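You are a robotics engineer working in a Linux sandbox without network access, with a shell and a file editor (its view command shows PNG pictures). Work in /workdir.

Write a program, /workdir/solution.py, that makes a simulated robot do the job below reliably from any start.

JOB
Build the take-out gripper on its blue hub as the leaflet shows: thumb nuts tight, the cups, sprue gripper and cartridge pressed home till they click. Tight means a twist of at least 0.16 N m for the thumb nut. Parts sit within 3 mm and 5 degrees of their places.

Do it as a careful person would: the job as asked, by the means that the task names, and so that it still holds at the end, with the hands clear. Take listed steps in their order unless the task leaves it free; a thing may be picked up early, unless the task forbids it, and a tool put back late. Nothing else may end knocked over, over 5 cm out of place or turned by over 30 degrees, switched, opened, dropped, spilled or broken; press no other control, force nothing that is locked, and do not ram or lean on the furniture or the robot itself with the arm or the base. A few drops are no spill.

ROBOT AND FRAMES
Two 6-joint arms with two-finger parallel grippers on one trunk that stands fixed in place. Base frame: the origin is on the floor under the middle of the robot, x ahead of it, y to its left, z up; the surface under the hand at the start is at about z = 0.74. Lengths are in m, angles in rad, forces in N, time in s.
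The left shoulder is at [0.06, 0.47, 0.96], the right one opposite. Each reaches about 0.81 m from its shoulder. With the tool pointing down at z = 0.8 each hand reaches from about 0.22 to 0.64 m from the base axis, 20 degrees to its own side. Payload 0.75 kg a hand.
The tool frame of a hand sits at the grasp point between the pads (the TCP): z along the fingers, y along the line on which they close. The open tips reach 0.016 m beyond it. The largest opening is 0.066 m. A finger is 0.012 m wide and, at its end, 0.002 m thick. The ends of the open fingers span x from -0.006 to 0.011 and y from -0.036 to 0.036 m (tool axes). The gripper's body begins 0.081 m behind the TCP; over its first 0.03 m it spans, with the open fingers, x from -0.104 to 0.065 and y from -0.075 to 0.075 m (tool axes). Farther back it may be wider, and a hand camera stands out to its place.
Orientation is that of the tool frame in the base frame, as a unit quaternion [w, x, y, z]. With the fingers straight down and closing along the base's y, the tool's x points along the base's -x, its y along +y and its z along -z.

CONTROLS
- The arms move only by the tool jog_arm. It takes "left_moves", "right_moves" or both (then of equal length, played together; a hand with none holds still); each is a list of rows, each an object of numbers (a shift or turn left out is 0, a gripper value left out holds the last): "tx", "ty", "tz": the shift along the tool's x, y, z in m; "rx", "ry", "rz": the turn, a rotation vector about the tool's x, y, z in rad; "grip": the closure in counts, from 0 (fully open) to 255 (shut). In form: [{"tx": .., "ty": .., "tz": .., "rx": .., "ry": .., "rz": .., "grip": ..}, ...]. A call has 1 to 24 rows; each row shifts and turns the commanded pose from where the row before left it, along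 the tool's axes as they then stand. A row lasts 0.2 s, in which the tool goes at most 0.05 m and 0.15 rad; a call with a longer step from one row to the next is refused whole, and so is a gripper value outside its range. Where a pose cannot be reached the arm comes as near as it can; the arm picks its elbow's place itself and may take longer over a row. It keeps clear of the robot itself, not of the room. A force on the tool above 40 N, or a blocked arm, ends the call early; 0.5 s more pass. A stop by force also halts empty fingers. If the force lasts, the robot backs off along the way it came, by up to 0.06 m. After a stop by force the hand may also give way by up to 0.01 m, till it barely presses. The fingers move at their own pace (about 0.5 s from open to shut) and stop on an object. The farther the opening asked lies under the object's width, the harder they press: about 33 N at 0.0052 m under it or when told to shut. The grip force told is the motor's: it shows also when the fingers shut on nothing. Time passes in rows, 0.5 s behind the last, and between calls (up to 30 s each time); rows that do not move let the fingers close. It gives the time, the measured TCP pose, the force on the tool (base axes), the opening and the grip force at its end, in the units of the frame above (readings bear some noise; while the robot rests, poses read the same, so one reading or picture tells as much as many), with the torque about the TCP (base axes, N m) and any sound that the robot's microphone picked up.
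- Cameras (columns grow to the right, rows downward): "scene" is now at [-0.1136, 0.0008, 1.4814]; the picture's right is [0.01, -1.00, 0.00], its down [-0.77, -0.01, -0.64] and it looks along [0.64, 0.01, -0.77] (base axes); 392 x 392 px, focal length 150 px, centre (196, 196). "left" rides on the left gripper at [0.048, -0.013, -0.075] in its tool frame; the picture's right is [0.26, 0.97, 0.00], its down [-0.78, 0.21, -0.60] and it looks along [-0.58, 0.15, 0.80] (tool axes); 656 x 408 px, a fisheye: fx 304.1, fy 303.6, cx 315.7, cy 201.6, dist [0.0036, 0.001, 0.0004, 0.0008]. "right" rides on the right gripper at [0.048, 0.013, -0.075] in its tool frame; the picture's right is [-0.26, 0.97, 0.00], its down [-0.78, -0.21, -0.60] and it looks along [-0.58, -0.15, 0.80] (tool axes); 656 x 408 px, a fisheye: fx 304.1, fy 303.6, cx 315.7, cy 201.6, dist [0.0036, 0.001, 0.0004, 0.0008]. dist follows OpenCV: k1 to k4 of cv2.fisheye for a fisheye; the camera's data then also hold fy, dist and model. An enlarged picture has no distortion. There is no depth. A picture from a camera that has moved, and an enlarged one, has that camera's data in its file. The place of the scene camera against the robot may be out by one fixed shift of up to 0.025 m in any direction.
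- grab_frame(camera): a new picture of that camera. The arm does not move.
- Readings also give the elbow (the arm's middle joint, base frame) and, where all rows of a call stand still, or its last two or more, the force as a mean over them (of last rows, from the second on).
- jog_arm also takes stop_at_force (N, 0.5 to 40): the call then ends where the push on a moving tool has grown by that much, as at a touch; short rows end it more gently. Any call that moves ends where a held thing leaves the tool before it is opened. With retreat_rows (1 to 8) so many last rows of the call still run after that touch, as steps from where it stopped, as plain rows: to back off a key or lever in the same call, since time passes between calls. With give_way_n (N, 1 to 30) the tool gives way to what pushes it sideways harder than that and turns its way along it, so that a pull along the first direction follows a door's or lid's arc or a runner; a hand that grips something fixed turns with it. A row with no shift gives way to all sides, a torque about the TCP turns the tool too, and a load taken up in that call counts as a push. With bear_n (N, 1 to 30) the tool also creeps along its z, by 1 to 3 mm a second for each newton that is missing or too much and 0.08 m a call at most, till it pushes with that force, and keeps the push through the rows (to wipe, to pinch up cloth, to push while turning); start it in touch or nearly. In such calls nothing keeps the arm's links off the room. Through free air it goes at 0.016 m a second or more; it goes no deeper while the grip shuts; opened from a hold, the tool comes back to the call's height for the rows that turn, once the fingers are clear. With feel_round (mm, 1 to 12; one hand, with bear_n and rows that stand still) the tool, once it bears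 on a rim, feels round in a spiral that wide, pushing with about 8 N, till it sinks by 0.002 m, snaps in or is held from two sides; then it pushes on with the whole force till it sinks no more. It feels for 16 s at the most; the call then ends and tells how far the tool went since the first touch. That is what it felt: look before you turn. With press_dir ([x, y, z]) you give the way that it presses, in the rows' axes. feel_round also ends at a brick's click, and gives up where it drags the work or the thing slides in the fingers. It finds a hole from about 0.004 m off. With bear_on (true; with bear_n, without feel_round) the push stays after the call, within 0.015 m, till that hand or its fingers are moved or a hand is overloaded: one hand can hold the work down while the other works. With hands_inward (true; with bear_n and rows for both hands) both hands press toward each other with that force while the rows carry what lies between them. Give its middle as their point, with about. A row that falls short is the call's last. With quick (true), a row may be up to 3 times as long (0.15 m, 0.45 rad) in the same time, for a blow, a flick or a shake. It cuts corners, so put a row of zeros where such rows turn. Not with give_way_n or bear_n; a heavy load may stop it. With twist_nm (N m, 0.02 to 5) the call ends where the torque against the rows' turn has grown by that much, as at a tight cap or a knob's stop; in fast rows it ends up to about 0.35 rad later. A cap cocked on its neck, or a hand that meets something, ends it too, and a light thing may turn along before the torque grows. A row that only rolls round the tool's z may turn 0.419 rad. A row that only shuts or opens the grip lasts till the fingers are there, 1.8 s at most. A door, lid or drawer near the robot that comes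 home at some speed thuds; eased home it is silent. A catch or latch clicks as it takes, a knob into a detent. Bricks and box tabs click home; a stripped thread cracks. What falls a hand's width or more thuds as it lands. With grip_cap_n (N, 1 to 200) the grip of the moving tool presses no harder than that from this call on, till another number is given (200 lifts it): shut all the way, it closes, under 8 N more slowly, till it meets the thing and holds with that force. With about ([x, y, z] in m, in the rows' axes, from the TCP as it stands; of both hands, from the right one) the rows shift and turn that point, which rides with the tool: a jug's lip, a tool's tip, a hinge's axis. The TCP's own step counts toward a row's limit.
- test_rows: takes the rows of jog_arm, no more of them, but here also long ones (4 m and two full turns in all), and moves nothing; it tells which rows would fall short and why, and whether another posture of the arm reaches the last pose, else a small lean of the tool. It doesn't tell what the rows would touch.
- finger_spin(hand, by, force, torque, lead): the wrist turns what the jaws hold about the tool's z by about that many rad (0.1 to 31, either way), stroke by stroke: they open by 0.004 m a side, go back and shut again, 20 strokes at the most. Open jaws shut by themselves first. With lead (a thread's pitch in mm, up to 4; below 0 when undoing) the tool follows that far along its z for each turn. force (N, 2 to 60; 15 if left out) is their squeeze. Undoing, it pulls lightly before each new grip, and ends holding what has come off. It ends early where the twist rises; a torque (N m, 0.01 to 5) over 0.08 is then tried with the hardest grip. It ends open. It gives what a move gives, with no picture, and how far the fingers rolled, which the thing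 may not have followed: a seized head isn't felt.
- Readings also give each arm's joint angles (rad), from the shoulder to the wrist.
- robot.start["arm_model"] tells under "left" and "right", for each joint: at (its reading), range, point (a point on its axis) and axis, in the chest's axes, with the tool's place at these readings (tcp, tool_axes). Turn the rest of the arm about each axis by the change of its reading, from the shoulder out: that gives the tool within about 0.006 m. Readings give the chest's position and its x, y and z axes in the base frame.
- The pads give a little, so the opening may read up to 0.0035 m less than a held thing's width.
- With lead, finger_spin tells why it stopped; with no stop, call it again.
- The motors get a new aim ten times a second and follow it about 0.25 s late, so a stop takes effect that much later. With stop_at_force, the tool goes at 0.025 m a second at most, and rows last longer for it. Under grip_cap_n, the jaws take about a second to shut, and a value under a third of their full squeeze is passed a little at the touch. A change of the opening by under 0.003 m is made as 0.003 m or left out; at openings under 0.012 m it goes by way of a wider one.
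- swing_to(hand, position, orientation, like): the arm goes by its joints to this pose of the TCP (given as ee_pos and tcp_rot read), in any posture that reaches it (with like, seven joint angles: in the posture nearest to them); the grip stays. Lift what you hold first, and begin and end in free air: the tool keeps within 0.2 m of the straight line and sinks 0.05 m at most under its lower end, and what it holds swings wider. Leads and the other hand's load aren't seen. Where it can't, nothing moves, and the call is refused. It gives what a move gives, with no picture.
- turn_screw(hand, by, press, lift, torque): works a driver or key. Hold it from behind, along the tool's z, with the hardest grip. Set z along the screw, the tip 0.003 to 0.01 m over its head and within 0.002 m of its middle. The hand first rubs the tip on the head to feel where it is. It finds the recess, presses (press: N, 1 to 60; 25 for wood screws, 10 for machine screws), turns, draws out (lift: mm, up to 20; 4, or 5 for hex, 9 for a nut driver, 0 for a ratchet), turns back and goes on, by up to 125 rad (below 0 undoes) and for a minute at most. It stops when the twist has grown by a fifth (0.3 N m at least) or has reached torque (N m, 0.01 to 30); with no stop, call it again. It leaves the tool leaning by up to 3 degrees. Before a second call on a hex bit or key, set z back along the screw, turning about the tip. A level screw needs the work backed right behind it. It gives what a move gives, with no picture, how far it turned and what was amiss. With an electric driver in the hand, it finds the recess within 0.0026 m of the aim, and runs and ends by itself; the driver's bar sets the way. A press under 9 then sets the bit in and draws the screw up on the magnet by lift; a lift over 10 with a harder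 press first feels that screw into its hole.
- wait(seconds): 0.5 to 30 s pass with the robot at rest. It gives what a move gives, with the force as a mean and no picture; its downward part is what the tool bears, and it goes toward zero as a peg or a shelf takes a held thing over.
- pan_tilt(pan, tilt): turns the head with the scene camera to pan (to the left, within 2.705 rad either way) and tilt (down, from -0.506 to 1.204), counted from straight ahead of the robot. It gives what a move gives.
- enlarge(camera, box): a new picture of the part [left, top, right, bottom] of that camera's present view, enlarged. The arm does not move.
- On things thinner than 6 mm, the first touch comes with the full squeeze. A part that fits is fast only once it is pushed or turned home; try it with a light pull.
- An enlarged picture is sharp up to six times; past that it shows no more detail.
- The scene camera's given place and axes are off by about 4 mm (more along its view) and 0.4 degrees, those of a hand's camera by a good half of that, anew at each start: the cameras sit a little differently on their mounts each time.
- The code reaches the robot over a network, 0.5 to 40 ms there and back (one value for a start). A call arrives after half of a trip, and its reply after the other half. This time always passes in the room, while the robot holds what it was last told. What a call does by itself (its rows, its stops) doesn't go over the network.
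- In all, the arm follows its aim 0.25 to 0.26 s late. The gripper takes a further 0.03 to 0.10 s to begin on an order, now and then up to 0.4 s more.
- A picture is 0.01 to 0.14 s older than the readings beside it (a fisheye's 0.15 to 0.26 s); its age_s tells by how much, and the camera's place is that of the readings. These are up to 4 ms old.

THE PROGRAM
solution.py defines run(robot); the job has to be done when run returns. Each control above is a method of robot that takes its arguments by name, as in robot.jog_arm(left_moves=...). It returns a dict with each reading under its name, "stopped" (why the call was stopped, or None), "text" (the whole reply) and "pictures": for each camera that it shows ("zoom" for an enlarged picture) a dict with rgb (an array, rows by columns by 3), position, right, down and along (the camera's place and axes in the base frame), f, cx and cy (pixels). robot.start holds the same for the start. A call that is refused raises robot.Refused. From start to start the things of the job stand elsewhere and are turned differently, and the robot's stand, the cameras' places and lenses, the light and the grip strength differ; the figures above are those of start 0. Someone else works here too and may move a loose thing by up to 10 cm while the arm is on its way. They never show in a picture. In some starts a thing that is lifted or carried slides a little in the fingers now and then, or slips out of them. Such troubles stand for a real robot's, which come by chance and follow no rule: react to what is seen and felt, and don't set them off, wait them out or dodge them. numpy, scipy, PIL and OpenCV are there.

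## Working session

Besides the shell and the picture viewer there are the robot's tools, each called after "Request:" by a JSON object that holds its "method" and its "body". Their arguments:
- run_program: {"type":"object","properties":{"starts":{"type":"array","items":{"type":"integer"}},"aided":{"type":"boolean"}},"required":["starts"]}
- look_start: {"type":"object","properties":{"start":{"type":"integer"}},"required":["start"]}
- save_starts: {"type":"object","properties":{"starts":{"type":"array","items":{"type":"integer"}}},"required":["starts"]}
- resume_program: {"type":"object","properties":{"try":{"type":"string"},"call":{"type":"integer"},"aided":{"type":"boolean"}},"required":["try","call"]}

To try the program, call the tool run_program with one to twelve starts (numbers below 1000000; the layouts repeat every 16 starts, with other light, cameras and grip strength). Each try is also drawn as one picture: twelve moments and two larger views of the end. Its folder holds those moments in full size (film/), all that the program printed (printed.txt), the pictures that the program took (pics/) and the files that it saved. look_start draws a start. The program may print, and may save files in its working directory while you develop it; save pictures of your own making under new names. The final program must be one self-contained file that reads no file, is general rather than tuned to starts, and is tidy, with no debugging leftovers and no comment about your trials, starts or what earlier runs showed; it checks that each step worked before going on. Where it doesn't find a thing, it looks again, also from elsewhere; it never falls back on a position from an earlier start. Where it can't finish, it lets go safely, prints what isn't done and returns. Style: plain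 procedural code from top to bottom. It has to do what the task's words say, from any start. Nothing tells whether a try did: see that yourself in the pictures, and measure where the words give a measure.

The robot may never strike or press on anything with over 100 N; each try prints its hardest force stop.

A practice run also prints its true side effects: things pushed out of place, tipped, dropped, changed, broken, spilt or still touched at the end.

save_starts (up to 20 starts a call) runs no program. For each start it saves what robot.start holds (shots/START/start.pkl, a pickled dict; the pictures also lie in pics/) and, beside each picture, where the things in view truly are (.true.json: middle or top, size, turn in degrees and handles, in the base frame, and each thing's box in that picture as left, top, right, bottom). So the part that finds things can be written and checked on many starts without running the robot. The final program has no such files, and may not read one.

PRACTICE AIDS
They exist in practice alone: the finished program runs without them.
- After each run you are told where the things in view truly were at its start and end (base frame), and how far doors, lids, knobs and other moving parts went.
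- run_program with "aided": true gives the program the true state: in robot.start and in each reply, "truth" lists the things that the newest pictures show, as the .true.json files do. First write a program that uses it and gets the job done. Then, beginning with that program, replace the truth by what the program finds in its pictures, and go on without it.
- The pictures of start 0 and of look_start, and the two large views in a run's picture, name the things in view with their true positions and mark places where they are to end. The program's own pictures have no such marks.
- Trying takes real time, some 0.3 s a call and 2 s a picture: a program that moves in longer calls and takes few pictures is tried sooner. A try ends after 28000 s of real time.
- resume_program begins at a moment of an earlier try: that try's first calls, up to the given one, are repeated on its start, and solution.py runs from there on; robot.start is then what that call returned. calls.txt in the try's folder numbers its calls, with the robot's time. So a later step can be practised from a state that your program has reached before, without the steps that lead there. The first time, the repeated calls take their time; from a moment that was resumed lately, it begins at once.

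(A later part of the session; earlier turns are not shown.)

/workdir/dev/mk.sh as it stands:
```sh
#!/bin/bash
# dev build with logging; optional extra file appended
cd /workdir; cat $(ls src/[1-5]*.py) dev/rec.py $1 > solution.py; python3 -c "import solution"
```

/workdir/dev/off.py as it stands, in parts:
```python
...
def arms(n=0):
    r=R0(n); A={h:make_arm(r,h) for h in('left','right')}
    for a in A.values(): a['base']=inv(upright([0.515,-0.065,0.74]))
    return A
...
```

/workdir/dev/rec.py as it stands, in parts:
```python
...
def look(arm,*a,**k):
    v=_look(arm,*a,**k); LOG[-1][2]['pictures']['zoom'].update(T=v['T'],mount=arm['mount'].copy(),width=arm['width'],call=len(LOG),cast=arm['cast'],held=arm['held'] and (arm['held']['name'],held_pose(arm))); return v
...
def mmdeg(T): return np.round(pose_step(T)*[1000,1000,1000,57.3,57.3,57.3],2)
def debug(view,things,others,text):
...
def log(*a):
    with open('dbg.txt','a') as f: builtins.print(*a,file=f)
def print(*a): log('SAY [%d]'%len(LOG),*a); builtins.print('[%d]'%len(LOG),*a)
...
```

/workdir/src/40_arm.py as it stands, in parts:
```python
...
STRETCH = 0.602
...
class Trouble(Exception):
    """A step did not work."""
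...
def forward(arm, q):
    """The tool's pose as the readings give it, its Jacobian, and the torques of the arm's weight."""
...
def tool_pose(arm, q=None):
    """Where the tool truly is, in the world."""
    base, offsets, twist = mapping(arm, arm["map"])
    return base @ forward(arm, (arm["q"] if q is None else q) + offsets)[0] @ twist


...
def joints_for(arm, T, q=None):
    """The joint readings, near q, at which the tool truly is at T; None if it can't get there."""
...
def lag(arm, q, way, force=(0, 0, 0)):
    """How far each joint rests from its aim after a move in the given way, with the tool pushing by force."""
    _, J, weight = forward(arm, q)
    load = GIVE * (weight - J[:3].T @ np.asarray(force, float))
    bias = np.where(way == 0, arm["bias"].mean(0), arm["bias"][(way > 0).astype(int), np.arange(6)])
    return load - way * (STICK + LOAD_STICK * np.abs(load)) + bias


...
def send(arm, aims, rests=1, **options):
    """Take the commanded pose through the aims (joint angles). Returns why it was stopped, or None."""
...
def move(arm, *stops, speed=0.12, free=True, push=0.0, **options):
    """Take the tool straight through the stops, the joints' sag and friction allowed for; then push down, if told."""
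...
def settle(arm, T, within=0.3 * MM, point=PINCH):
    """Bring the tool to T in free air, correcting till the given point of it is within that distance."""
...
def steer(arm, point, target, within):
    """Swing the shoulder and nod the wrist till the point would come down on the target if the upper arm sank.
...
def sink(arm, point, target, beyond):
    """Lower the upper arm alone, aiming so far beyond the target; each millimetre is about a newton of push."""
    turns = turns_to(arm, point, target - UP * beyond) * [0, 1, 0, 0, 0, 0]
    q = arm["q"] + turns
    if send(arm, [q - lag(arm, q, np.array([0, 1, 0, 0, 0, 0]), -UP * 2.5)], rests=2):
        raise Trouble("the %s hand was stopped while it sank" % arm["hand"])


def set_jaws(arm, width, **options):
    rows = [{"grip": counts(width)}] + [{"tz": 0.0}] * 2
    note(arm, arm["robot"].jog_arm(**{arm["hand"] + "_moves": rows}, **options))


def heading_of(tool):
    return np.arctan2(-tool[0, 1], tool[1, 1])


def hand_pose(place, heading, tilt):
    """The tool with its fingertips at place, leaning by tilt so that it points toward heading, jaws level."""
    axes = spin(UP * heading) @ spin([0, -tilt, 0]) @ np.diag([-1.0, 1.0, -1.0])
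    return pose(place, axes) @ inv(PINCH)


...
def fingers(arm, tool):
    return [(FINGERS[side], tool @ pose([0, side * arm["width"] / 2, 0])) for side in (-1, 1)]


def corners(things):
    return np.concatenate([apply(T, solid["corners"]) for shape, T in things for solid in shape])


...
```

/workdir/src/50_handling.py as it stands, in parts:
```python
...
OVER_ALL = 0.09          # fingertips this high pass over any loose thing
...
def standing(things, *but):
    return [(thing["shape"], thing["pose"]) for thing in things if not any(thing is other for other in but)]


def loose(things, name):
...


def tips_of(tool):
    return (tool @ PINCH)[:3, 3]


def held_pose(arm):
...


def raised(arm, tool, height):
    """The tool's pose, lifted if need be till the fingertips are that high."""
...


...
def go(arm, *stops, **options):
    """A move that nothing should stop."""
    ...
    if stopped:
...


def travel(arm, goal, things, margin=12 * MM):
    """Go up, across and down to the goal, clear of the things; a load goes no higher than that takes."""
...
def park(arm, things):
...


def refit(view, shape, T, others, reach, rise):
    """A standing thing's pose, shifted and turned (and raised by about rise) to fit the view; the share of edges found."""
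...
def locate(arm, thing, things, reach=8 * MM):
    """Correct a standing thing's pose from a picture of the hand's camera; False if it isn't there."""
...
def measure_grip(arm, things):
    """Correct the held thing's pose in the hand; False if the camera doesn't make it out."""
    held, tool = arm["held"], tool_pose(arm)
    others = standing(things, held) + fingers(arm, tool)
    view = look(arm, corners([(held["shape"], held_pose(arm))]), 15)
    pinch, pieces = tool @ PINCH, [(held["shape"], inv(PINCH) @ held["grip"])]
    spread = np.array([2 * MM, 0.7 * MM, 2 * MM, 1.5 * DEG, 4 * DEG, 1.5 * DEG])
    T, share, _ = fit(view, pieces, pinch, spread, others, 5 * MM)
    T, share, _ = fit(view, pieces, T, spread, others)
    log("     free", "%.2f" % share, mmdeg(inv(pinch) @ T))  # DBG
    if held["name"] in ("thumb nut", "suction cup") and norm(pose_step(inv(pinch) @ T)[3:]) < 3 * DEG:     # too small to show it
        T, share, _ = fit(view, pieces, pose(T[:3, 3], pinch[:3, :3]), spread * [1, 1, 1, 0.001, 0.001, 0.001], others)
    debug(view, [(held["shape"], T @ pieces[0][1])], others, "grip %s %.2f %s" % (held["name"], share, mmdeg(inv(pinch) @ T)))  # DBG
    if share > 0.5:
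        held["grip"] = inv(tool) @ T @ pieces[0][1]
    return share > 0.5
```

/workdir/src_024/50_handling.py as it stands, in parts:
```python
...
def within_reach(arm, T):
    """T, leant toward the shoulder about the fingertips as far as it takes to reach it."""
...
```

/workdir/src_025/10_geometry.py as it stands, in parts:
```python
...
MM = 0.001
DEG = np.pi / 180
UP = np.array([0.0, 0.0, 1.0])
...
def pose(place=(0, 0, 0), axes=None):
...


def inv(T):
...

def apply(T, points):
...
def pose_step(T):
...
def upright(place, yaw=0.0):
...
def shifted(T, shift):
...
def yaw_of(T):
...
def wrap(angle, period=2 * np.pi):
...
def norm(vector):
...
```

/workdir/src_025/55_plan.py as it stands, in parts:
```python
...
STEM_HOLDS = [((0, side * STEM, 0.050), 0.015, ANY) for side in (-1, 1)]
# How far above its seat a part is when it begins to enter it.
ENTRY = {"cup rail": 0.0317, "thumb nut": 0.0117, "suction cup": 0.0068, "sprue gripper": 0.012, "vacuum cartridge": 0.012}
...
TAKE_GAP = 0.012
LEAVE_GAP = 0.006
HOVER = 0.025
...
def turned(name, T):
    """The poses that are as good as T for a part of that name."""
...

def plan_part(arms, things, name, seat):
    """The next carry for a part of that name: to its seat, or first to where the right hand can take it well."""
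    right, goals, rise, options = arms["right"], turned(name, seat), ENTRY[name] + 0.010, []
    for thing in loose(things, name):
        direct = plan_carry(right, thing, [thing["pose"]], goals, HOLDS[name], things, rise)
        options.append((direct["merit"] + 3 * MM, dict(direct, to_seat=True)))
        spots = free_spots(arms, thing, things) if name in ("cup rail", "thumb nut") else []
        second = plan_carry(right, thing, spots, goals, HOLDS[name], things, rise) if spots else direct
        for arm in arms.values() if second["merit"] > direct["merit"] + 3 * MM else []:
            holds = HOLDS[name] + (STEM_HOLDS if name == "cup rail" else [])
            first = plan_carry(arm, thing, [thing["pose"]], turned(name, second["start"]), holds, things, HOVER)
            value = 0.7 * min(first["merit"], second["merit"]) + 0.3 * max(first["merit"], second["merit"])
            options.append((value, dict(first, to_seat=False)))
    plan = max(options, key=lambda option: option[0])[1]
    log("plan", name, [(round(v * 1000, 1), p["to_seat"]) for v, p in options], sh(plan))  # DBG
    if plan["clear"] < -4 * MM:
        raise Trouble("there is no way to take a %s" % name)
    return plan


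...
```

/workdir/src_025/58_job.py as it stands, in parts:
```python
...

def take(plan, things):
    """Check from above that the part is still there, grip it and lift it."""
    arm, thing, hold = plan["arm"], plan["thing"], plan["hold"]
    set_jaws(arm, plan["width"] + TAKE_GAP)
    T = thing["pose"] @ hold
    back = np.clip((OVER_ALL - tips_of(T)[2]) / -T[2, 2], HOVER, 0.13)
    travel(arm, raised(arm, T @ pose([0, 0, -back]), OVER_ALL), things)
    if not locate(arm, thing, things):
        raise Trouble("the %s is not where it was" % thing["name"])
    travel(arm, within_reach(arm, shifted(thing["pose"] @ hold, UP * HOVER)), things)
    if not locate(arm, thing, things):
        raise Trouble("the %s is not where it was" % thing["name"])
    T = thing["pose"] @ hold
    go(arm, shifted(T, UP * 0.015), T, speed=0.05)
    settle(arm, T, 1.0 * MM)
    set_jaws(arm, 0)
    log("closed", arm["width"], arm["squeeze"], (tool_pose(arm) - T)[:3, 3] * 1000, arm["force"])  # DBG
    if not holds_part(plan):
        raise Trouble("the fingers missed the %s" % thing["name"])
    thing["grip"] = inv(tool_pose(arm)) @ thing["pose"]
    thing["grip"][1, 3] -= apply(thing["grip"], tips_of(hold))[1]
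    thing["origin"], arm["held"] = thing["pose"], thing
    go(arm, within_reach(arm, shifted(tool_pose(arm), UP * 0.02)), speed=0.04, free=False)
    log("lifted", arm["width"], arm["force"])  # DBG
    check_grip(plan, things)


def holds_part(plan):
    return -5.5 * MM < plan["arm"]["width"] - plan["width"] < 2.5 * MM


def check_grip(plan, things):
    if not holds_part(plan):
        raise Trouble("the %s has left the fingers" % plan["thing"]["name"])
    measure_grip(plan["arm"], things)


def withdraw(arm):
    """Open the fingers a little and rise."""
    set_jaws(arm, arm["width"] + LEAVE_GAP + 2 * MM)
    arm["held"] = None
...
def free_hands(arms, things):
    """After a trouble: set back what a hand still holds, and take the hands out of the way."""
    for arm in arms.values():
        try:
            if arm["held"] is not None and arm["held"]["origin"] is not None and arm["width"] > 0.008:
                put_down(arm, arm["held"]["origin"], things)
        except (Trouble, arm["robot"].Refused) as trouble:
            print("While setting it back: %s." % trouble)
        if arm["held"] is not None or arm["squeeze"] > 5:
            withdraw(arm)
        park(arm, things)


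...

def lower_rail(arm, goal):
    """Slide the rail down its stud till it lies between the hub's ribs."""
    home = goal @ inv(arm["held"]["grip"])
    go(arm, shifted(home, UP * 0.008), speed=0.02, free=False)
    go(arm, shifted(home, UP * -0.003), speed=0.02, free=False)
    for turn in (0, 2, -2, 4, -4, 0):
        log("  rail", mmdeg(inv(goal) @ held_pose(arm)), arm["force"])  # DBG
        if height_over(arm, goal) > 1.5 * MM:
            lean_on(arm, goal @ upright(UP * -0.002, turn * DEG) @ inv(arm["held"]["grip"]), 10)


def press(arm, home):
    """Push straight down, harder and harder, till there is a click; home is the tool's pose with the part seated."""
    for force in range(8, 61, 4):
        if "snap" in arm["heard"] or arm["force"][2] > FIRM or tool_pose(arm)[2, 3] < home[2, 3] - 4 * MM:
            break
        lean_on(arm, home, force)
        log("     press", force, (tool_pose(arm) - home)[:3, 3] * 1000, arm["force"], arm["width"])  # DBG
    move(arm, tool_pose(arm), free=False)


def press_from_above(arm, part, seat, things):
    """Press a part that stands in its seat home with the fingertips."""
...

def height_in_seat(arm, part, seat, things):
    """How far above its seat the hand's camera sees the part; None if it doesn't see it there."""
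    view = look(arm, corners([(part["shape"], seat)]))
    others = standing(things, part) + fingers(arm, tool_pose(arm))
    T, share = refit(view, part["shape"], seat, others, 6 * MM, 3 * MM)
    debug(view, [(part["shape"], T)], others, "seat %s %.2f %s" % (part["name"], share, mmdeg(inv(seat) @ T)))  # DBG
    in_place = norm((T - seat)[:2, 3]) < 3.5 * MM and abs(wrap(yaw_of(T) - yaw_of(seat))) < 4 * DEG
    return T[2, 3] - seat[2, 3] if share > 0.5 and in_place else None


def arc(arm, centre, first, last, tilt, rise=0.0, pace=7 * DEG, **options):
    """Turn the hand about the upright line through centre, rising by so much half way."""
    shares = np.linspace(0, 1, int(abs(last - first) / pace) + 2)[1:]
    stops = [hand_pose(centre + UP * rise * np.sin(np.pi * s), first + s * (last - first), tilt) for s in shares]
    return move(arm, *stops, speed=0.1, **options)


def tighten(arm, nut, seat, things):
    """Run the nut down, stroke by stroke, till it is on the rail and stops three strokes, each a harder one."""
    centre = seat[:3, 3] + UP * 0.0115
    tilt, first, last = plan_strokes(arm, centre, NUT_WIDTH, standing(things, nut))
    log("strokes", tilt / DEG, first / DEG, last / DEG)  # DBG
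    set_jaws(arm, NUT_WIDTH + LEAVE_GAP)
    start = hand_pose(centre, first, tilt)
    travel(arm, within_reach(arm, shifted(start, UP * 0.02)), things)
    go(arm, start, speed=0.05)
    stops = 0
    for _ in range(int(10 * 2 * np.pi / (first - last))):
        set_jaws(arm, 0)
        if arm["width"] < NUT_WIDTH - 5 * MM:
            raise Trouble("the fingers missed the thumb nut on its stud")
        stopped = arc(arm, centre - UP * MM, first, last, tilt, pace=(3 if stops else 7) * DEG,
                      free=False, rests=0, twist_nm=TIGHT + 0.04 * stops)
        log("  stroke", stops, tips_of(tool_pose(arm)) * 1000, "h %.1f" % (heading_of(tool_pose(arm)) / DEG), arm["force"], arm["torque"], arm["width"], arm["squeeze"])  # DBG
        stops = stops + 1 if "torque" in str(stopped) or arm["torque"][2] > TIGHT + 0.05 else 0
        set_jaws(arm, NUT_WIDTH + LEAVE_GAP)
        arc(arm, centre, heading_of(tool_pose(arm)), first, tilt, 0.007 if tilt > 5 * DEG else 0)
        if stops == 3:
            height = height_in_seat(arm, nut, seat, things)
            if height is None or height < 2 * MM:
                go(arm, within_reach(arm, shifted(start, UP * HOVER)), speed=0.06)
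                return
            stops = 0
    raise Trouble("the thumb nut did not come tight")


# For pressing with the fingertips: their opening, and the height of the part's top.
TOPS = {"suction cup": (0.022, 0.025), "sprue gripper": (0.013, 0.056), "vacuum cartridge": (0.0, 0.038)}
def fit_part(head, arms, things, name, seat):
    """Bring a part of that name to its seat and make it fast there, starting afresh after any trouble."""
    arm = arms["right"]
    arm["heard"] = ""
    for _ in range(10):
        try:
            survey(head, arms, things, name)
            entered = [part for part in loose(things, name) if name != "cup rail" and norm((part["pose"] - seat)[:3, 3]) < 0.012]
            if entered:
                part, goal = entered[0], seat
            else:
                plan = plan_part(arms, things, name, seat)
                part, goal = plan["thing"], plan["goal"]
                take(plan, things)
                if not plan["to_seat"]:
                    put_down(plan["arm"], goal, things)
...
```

```bash
cd /workdir && python3 - <<'E'
def sub(p,a,b):
    s=open(p).read(); assert s.count(a)==1,(p,a,s.count(a)); open(p,'w').write(s.replace(a,b))
def between(p,a,b,new):
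    s=open(p).read(); i=s.index(a); j=s.index(b,i); open(p,'w').write(s[:i]+new+s[j:])
p='src/50_handling.py'
sub(p,'''    if held["name"] in ("thumb nut", "suction cup") and norm(pose_step(inv(pinch) @ T)[3:]) < 3 * DEG:     # too small to show it
''','''    too_small_to_tell = held["name"] in ("thumb nut", "suction cup") and norm(pose_step(inv(pinch) @ T)[3:]) < 3 * DEG
    if too_small_to_tell:
''')
p='src/55_plan.py'
between(p,'# How far above its seat a part is when','TILTS =','''# For entering a seat, in mm: how far above it a part begins to enter, how far its end lies under its origin,
# how deep it has to go to be surely in, and how far off the middle it still slides in.
ENTRY = {"cup rail": (31.7, 0, 3, 1), "thumb nut": (11.7, 0, 3, 1), "suction cup": (6.8, 0, 1.7, 1),
         "sprue gripper": (11.5, 11.5, 2.2, 0.5), "vacuum cartridge": (12, 12, 3, 0.7)}
''')
sub(p,'turned(name, seat), ENTRY[name] + 0.010, []','turned(name, seat), ENTRY[name][0] * MM + 0.010, []')
sub(p,'def plan_part(arms, things, name, seat):\n    """The next carry for a part of that name: to its seat, or first to where the right hand can take it well."""\n',
      'def plan_part(arms, things, parts, seat):\n    """The next carry for one of the parts: to the seat, or first to where the right hand can take it well."""\n    name = parts[0]["name"]\n')
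sub(p,'    for thing in loose(things, name):\n        direct','    for thing in parts:\n        direct')
p='src/58_job.py'
between(p,'def take(plan','def lower_rail','''def take(plan, things):
    """Check from above that the part is still there, grip it and lift it."""
    arm, thing, hold = plan["arm"], plan["thing"], plan["hold"]
    set_jaws(arm, plan["width"] + TAKE_GAP)
    T = thing["pose"] @ hold
    back = np.clip((OVER_ALL - tips_of(T)[2]) / -T[2, 2], HOVER, 0.13)
    travel(arm, raised(arm, T @ pose([0, 0, -back]), OVER_ALL), things)
    if not locate(arm, thing, things):
        raise Trouble("the %s is not where it was" % thing["name"])
    travel(arm, within_reach(arm, shifted(thing["pose"] @ hold, UP * HOVER)), things)
    if not locate(arm, thing, things):
        raise Trouble("the %s is not where it was" % thing["name"])
    T = thing["pose"] @ hold
    go(arm, shifted(T, UP * 0.015), T, speed=0.05)
    settle(arm, T, 1.0 * MM)
    set_jaws(arm, 0.0225 if thing["name"] == "suction cup" else 0)        # no farther, or the rubber may fold
    log("closed", arm["width"], arm["squeeze"], (tool_pose(arm) - T)[:3, 3] * 1000, arm["force"])  # DBG
    if not holds_part(plan):
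        raise Trouble("the fingers missed the %s" % thing["name"])
    thing["grip"] = inv(tool_pose(arm)) @ thing["pose"]
    thing["grip"][1, 3] -= apply(thing["grip"], tips_of(hold))[1]
    thing["origin"], arm["held"] = thing["pose"], thing
    go(arm, within_reach(arm, shifted(tool_pose(arm), UP * 0.02)), speed=0.04, free=False)
    log("lifted", arm["width"], arm["squeeze"], arm["force"])  # DBG
    check_grip(plan, things)


def holds_part(plan):
    return plan["arm"]["squeeze"] > 2 and -8 * MM < plan["arm"]["width"] - plan["width"] < 2.5 * MM


def check_grip(plan, things):
    if not holds_part(plan):
        plan["arm"]["held"] = None
        raise Trouble("the %s has left the fingers" % plan["thing"]["name"])
    measure_grip(plan["arm"], things)


def withdraw(arm):
    """Stop pushing, open the fingers a little and rise."""
    move(arm, tool_pose(arm), free=False)
    set_jaws(arm, arm["width"] + LEAVE_GAP + 2 * MM)
    arm["held"] = None
    above = within_reach(arm, shifted(tool_pose(arm), UP * HOVER))
    if move(arm, above, speed=0.06):
        go(arm, above, speed=0.06)


def put_down(arm, goal, things):
    thing = arm["held"]
    travel(arm, within_reach(arm, shifted(goal @ inv(thing["grip"]), UP * 0.015)), things)
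    measure_grip(arm, things)
    T = goal @ inv(thing["grip"])
    go(arm, shifted(T, UP * 0.008), shifted(T, UP * -0.003), speed=0.03, free=False)
    log("down", mmdeg(inv(goal) @ held_pose(arm)), arm["force"])  # DBG
    thing["pose"] = shifted(goal, (held_pose(arm) - goal)[:3, 3] * [1, 1, 0])
    withdraw(arm)


def free_hands(arms, things):
    """After a trouble: set back what a hand still holds, and take the hands out of the way."""
    for arm in arms.values():
        try:
            if arm["held"] is not None and arm["held"]["origin"] is not None and arm["squeeze"] > 2 and arm["width"] > 0.008:
                put_down(arm, arm["held"]["origin"], things)
        except (Trouble, arm["robot"].Refused) as trouble:
            print("While setting it back: %s." % trouble)
        if arm["held"] is not None or arm["squeeze"] > 5:
            withdraw(arm)
        park(arm, things)


# ---------------------------------------------------------------- seating the parts

FIRM = 33                # N; more than any of the push fits takes
TIGHT = 0.2              # N m
NUT_WIDTH = 0.0236


def lean_on(arm, T, force):
    """Aim at T, pushing down with about that force on what is in the way."""
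    q = joints_for(arm, within_reach(arm, T, STRETCH, 5 * DEG), arm["q"])
    if q is None:
        raise Trouble("the %s hand cannot reach to push" % arm["hand"])
    sinking = np.linalg.solve(forward(arm, q)[1], [0, 0, -1, 0, 0, 0])
    if send(arm, [q - lag(arm, q, np.sign(sinking) * (np.abs(sinking) > 0.4), -UP * force)], rests=2):
        raise Trouble("the %s hand could not push on" % arm["hand"])


def height_over(arm, goal):
    return held_pose(arm)[2, 3] - goal[2, 3]


def enter(plan, things):
    """Lower the held part till it has entered its seat; returns how far off the goal it found that.

    Where the part lands on the rim, the mouth is less likely to be; each try goes to the likeliest spot left."""
    arm, thing, goal = plan["arm"], plan["thing"], plan["goal"]
    entry, tenon, inside, capture = np.array(ENTRY[thing["name"]]) * MM
    mouth = goal[:3, 3] + UP * (entry - tenon)
    spots = np.array([(x, y, 0) for x in np.arange(-15, 16) for y in np.arange(-15, 16)]) * 0.2 * MM
    catches = np.exp(-(np.linalg.norm(spots[:, None] - spots, axis=2) / capture) ** 4)
    odds = 1 / (1 + np.sum((spots - PRIOR.get(thing["name"], 0)) ** 2, 1) / MM ** 2) ** 3
    travel(arm, within_reach(arm, shifted(goal @ inv(thing["grip"]), UP * (entry + 0.012))), things)
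    check_grip(plan, things)
    for _ in range(24):
        spot = spots[np.argmax(catches @ odds)]
        spot = explore(spot, thing)  # DBG
        go(arm, shifted(goal, spot + UP * (entry + 0.005)) @ inv(thing["grip"]), speed=0.02, free=False)
        check_grip(plan, things)
        end = apply(thing["grip"], -UP * tenon)
        steer(arm, end, mouth + spot, 0.3 * capture)
        depth = -1.0
        log("  hover", (apply(tool_pose(arm), end) - mouth) * 1000, mmdeg(inv(goal) @ held_pose(arm))[3:])  # DBG
        for beyond in (1, 4, 7, 10):
            sink(arm, end, mouth, beyond * MM)
            landed = apply(tool_pose(arm), end) - mouth
            stalled, depth = -landed[2] < min(depth + 0.3 * MM, inside / 2), -landed[2]
            log("     sunk", landed * 1000, arm["force"])  # DBG
            if depth > inside or (stalled and depth > -1.5 * MM):
                break
        log("  tried", thing["name"], spot * 1000, "landed", landed * 1000, depth > inside)  # DBG
        if depth > inside:
            return landed * [1, 1, 0]
        odds *= 1 - 0.7 * np.exp(-(np.linalg.norm(spots - landed * [1, 1, 0], axis=1) / capture) ** 4)
        go(arm, shifted(tool_pose(arm), UP * 0.005), speed=0.03, free=False)
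    raise Trouble("the %s would not enter its seat" % thing["name"])


PRIOR = {"sprue gripper": np.array([0.1, -0.4, 0]) * MM, "vacuum cartridge": np.array([0.6, -0.6, 0]) * MM}


''')
between(p,'def lower_rail','def press(','''def lower_rail(arm, goal):
    """Slide the rail down its stud till it lies between the hub's ribs."""
    home = goal @ inv(arm["held"]["grip"])
    go(arm, shifted(home, UP * 0.008), speed=0.02, free=False)
    go(arm, shifted(home, UP * -0.003), speed=0.02, free=False)
    for turn in (0, 2, -2, 4, -4, 0):
        log("  rail", mmdeg(inv(goal) @ held_pose(arm)), arm["force"])  # DBG
        if height_over(arm, goal) < 1.5 * MM:
            return
        lean_on(arm, goal @ upright(UP * -0.002, turn * DEG) @ inv(arm["held"]["grip"]), 10)


''')
sub(p,'''arm["force"], arm["width"])  # DBG
    move(arm, tool_pose(arm), free=False)
''','''arm["force"], arm["width"])  # DBG
''')
between(p,'def height_in_seat','def arc(','''def shows_in_seat(arm, part, seat, things):
    """Whether the hand's camera, from one side or another, sees the part right down in its seat."""
    for heading in np.array([30, 0, 60]) * DEG:
        travel(arm, within_reach(arm, hand_pose([*seat[:2, 3], 0.17], heading, 20 * DEG)), things)
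        view = look(arm, corners([(part["shape"], seat)]))
        others = standing(things, part) + fingers(arm, tool_pose(arm))
        T, share = refit(view, part["shape"], seat, others, 6 * MM, 3 * MM)
        debug(view, [(part["shape"], T)], others, "seat %s %.2f %s" % (part["name"], share, mmdeg(inv(seat) @ T)))  # DBG
        if share > 0.5 and np.abs(T - seat)[:3, 3].max() < 2.5 * MM and abs(wrap(yaw_of(T) - yaw_of(seat))) < 4 * DEG:
            return True
    return False


''')
between(p,'    stops = 0\n    for _ in range(int(10','# For pressing with the fingertips','''    stops, turns = 0, 0.0
    while turns < 10:
        set_jaws(arm, 0)
        if arm["width"] < NUT_WIDTH - 5 * MM:
            raise Trouble("the fingers missed the thumb nut on its stud")
        stopped = arc(arm, centre - UP * MM, first, last, tilt, pace=(3 if stops else 7) * DEG,
                      free=False, rests=0, twist_nm=TIGHT + 0.04 * min(stops, 2))
        log("  stroke", stops, tips_of(tool_pose(arm)) * 1000, "h %.1f" % (heading_of(tool_pose(arm)) / DEG), arm["force"], arm["torque"], arm["width"], arm["squeeze"], "%.2f" % turns)  # DBG
        stops = stops + 1 if "torque" in str(stopped) or arm["torque"][2] > TIGHT + 0.05 else 0
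        turns += max(first - heading_of(tool_pose(arm)), 10 * DEG) / (2 * np.pi)
        set_jaws(arm, NUT_WIDTH + LEAVE_GAP)
        arc(arm, centre, heading_of(tool_pose(arm)), first, tilt, 0.007 if tilt > 5 * DEG else 0)
        if stops >= np.interp(turns, (5, 6, 7, 8), (5, 4, 3, 1)):             # the thread is about six turns long
            go(arm, within_reach(arm, shifted(start, UP * HOVER)), speed=0.06)
            return
    raise Trouble("the thumb nut did not come tight")


''')
sub(p,'''"""Run the nut down, stroke by stroke, till it is on the rail and stops three strokes, each a harder one."""''','''"""Run the nut down, stroke by stroke, till it stops several strokes in a row, each a harder one."""''')
between(p,'            entered = [part for','        except (Trouble, arm["robot"].Refused) as trouble:\n            print("Trying again','''            entered = [part for part in loose(things, name) if norm((part["pose"] - seat)[:3, 3]) < 0.012]
            part, goal = (entered + [None])[0], seat
            if part is None or (name == "cup rail" and not shows_in_seat(arm, part, seat, things)):
                plan = plan_part(arms, things, entered or loose(things, name), seat)
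                part, goal = plan["thing"], plan["goal"]
                take(plan, things)
                if not plan["to_seat"]:
                    put_down(plan["arm"], goal, things)
                    continue
                part["pose"], arm["heard"] = goal, ""
                found = enter(plan, things)
                part["origin"] = None
                if name == "cup rail":
                    lower_rail(arm, goal)
                elif name in TOPS:
                    set_jaws(arm, 0)
                    press(arm, shifted(goal, found) @ inv(part["grip"]))
                withdraw(arm)
            if name == "thumb nut":
                tighten(arm, part, goal, things)
            elif name in TOPS and "snap" not in arm["heard"]:
                press_from_above(arm, part, goal, things)
                if "snap" not in arm["heard"]:
                    raise Trouble("the %s did not click" % name)
            if not shows_in_seat(arm, part, goal, things):
                raise Trouble("the %s does not show in its seat" % name)
            part["pose"], part["fitted"] = goal, True
            return
''')
E
cat >> dev/rec.py <<'E'
def explore(spot,thing): return spot
E
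cat > dev/x1.py <<'E'

# map the capture regions: after entering, lift and enter again at scattered spots
_enter=enter; RNG=np.random.default_rng(int(time.time()*1000)%100000); EX={'on':False}
def explore(spot,thing):
    if EX['on']:
        EX['on']=False; return EX['at']+np.r_[RNG.normal(0,0.45*MM if thing['name']=='sprue gripper' else 0.7*MM,2),0]
    return spot
def enter(plan,things):
    found=_enter(plan,things); arm=plan['arm']; name=plan['thing']['name']
    for k in range(3 if name in PRIOR else 0):
        log('AGAIN'); go(arm,shifted(tool_pose(arm),UP*0.012),speed=0.02,free=False)
        EX.update(on=True,at=PRIOR[name]); found=_enter(plan,things)
    return found
E
dev/mk.sh dev/x1.py && echo ok
```

```text
ok
```

```bash
cd /workdir && python3 - <<'E'
p='src/58_job.py'; s=open(p).read()
s=s.replace('''        plan["arm"]["held"] = None
        raise Trouble("the %s has left''','''        raise Trouble("the %s has left''')
open(p,'w').write(s)
E
dev/mk.sh dev/x1.py
```

```text
(no output)
```

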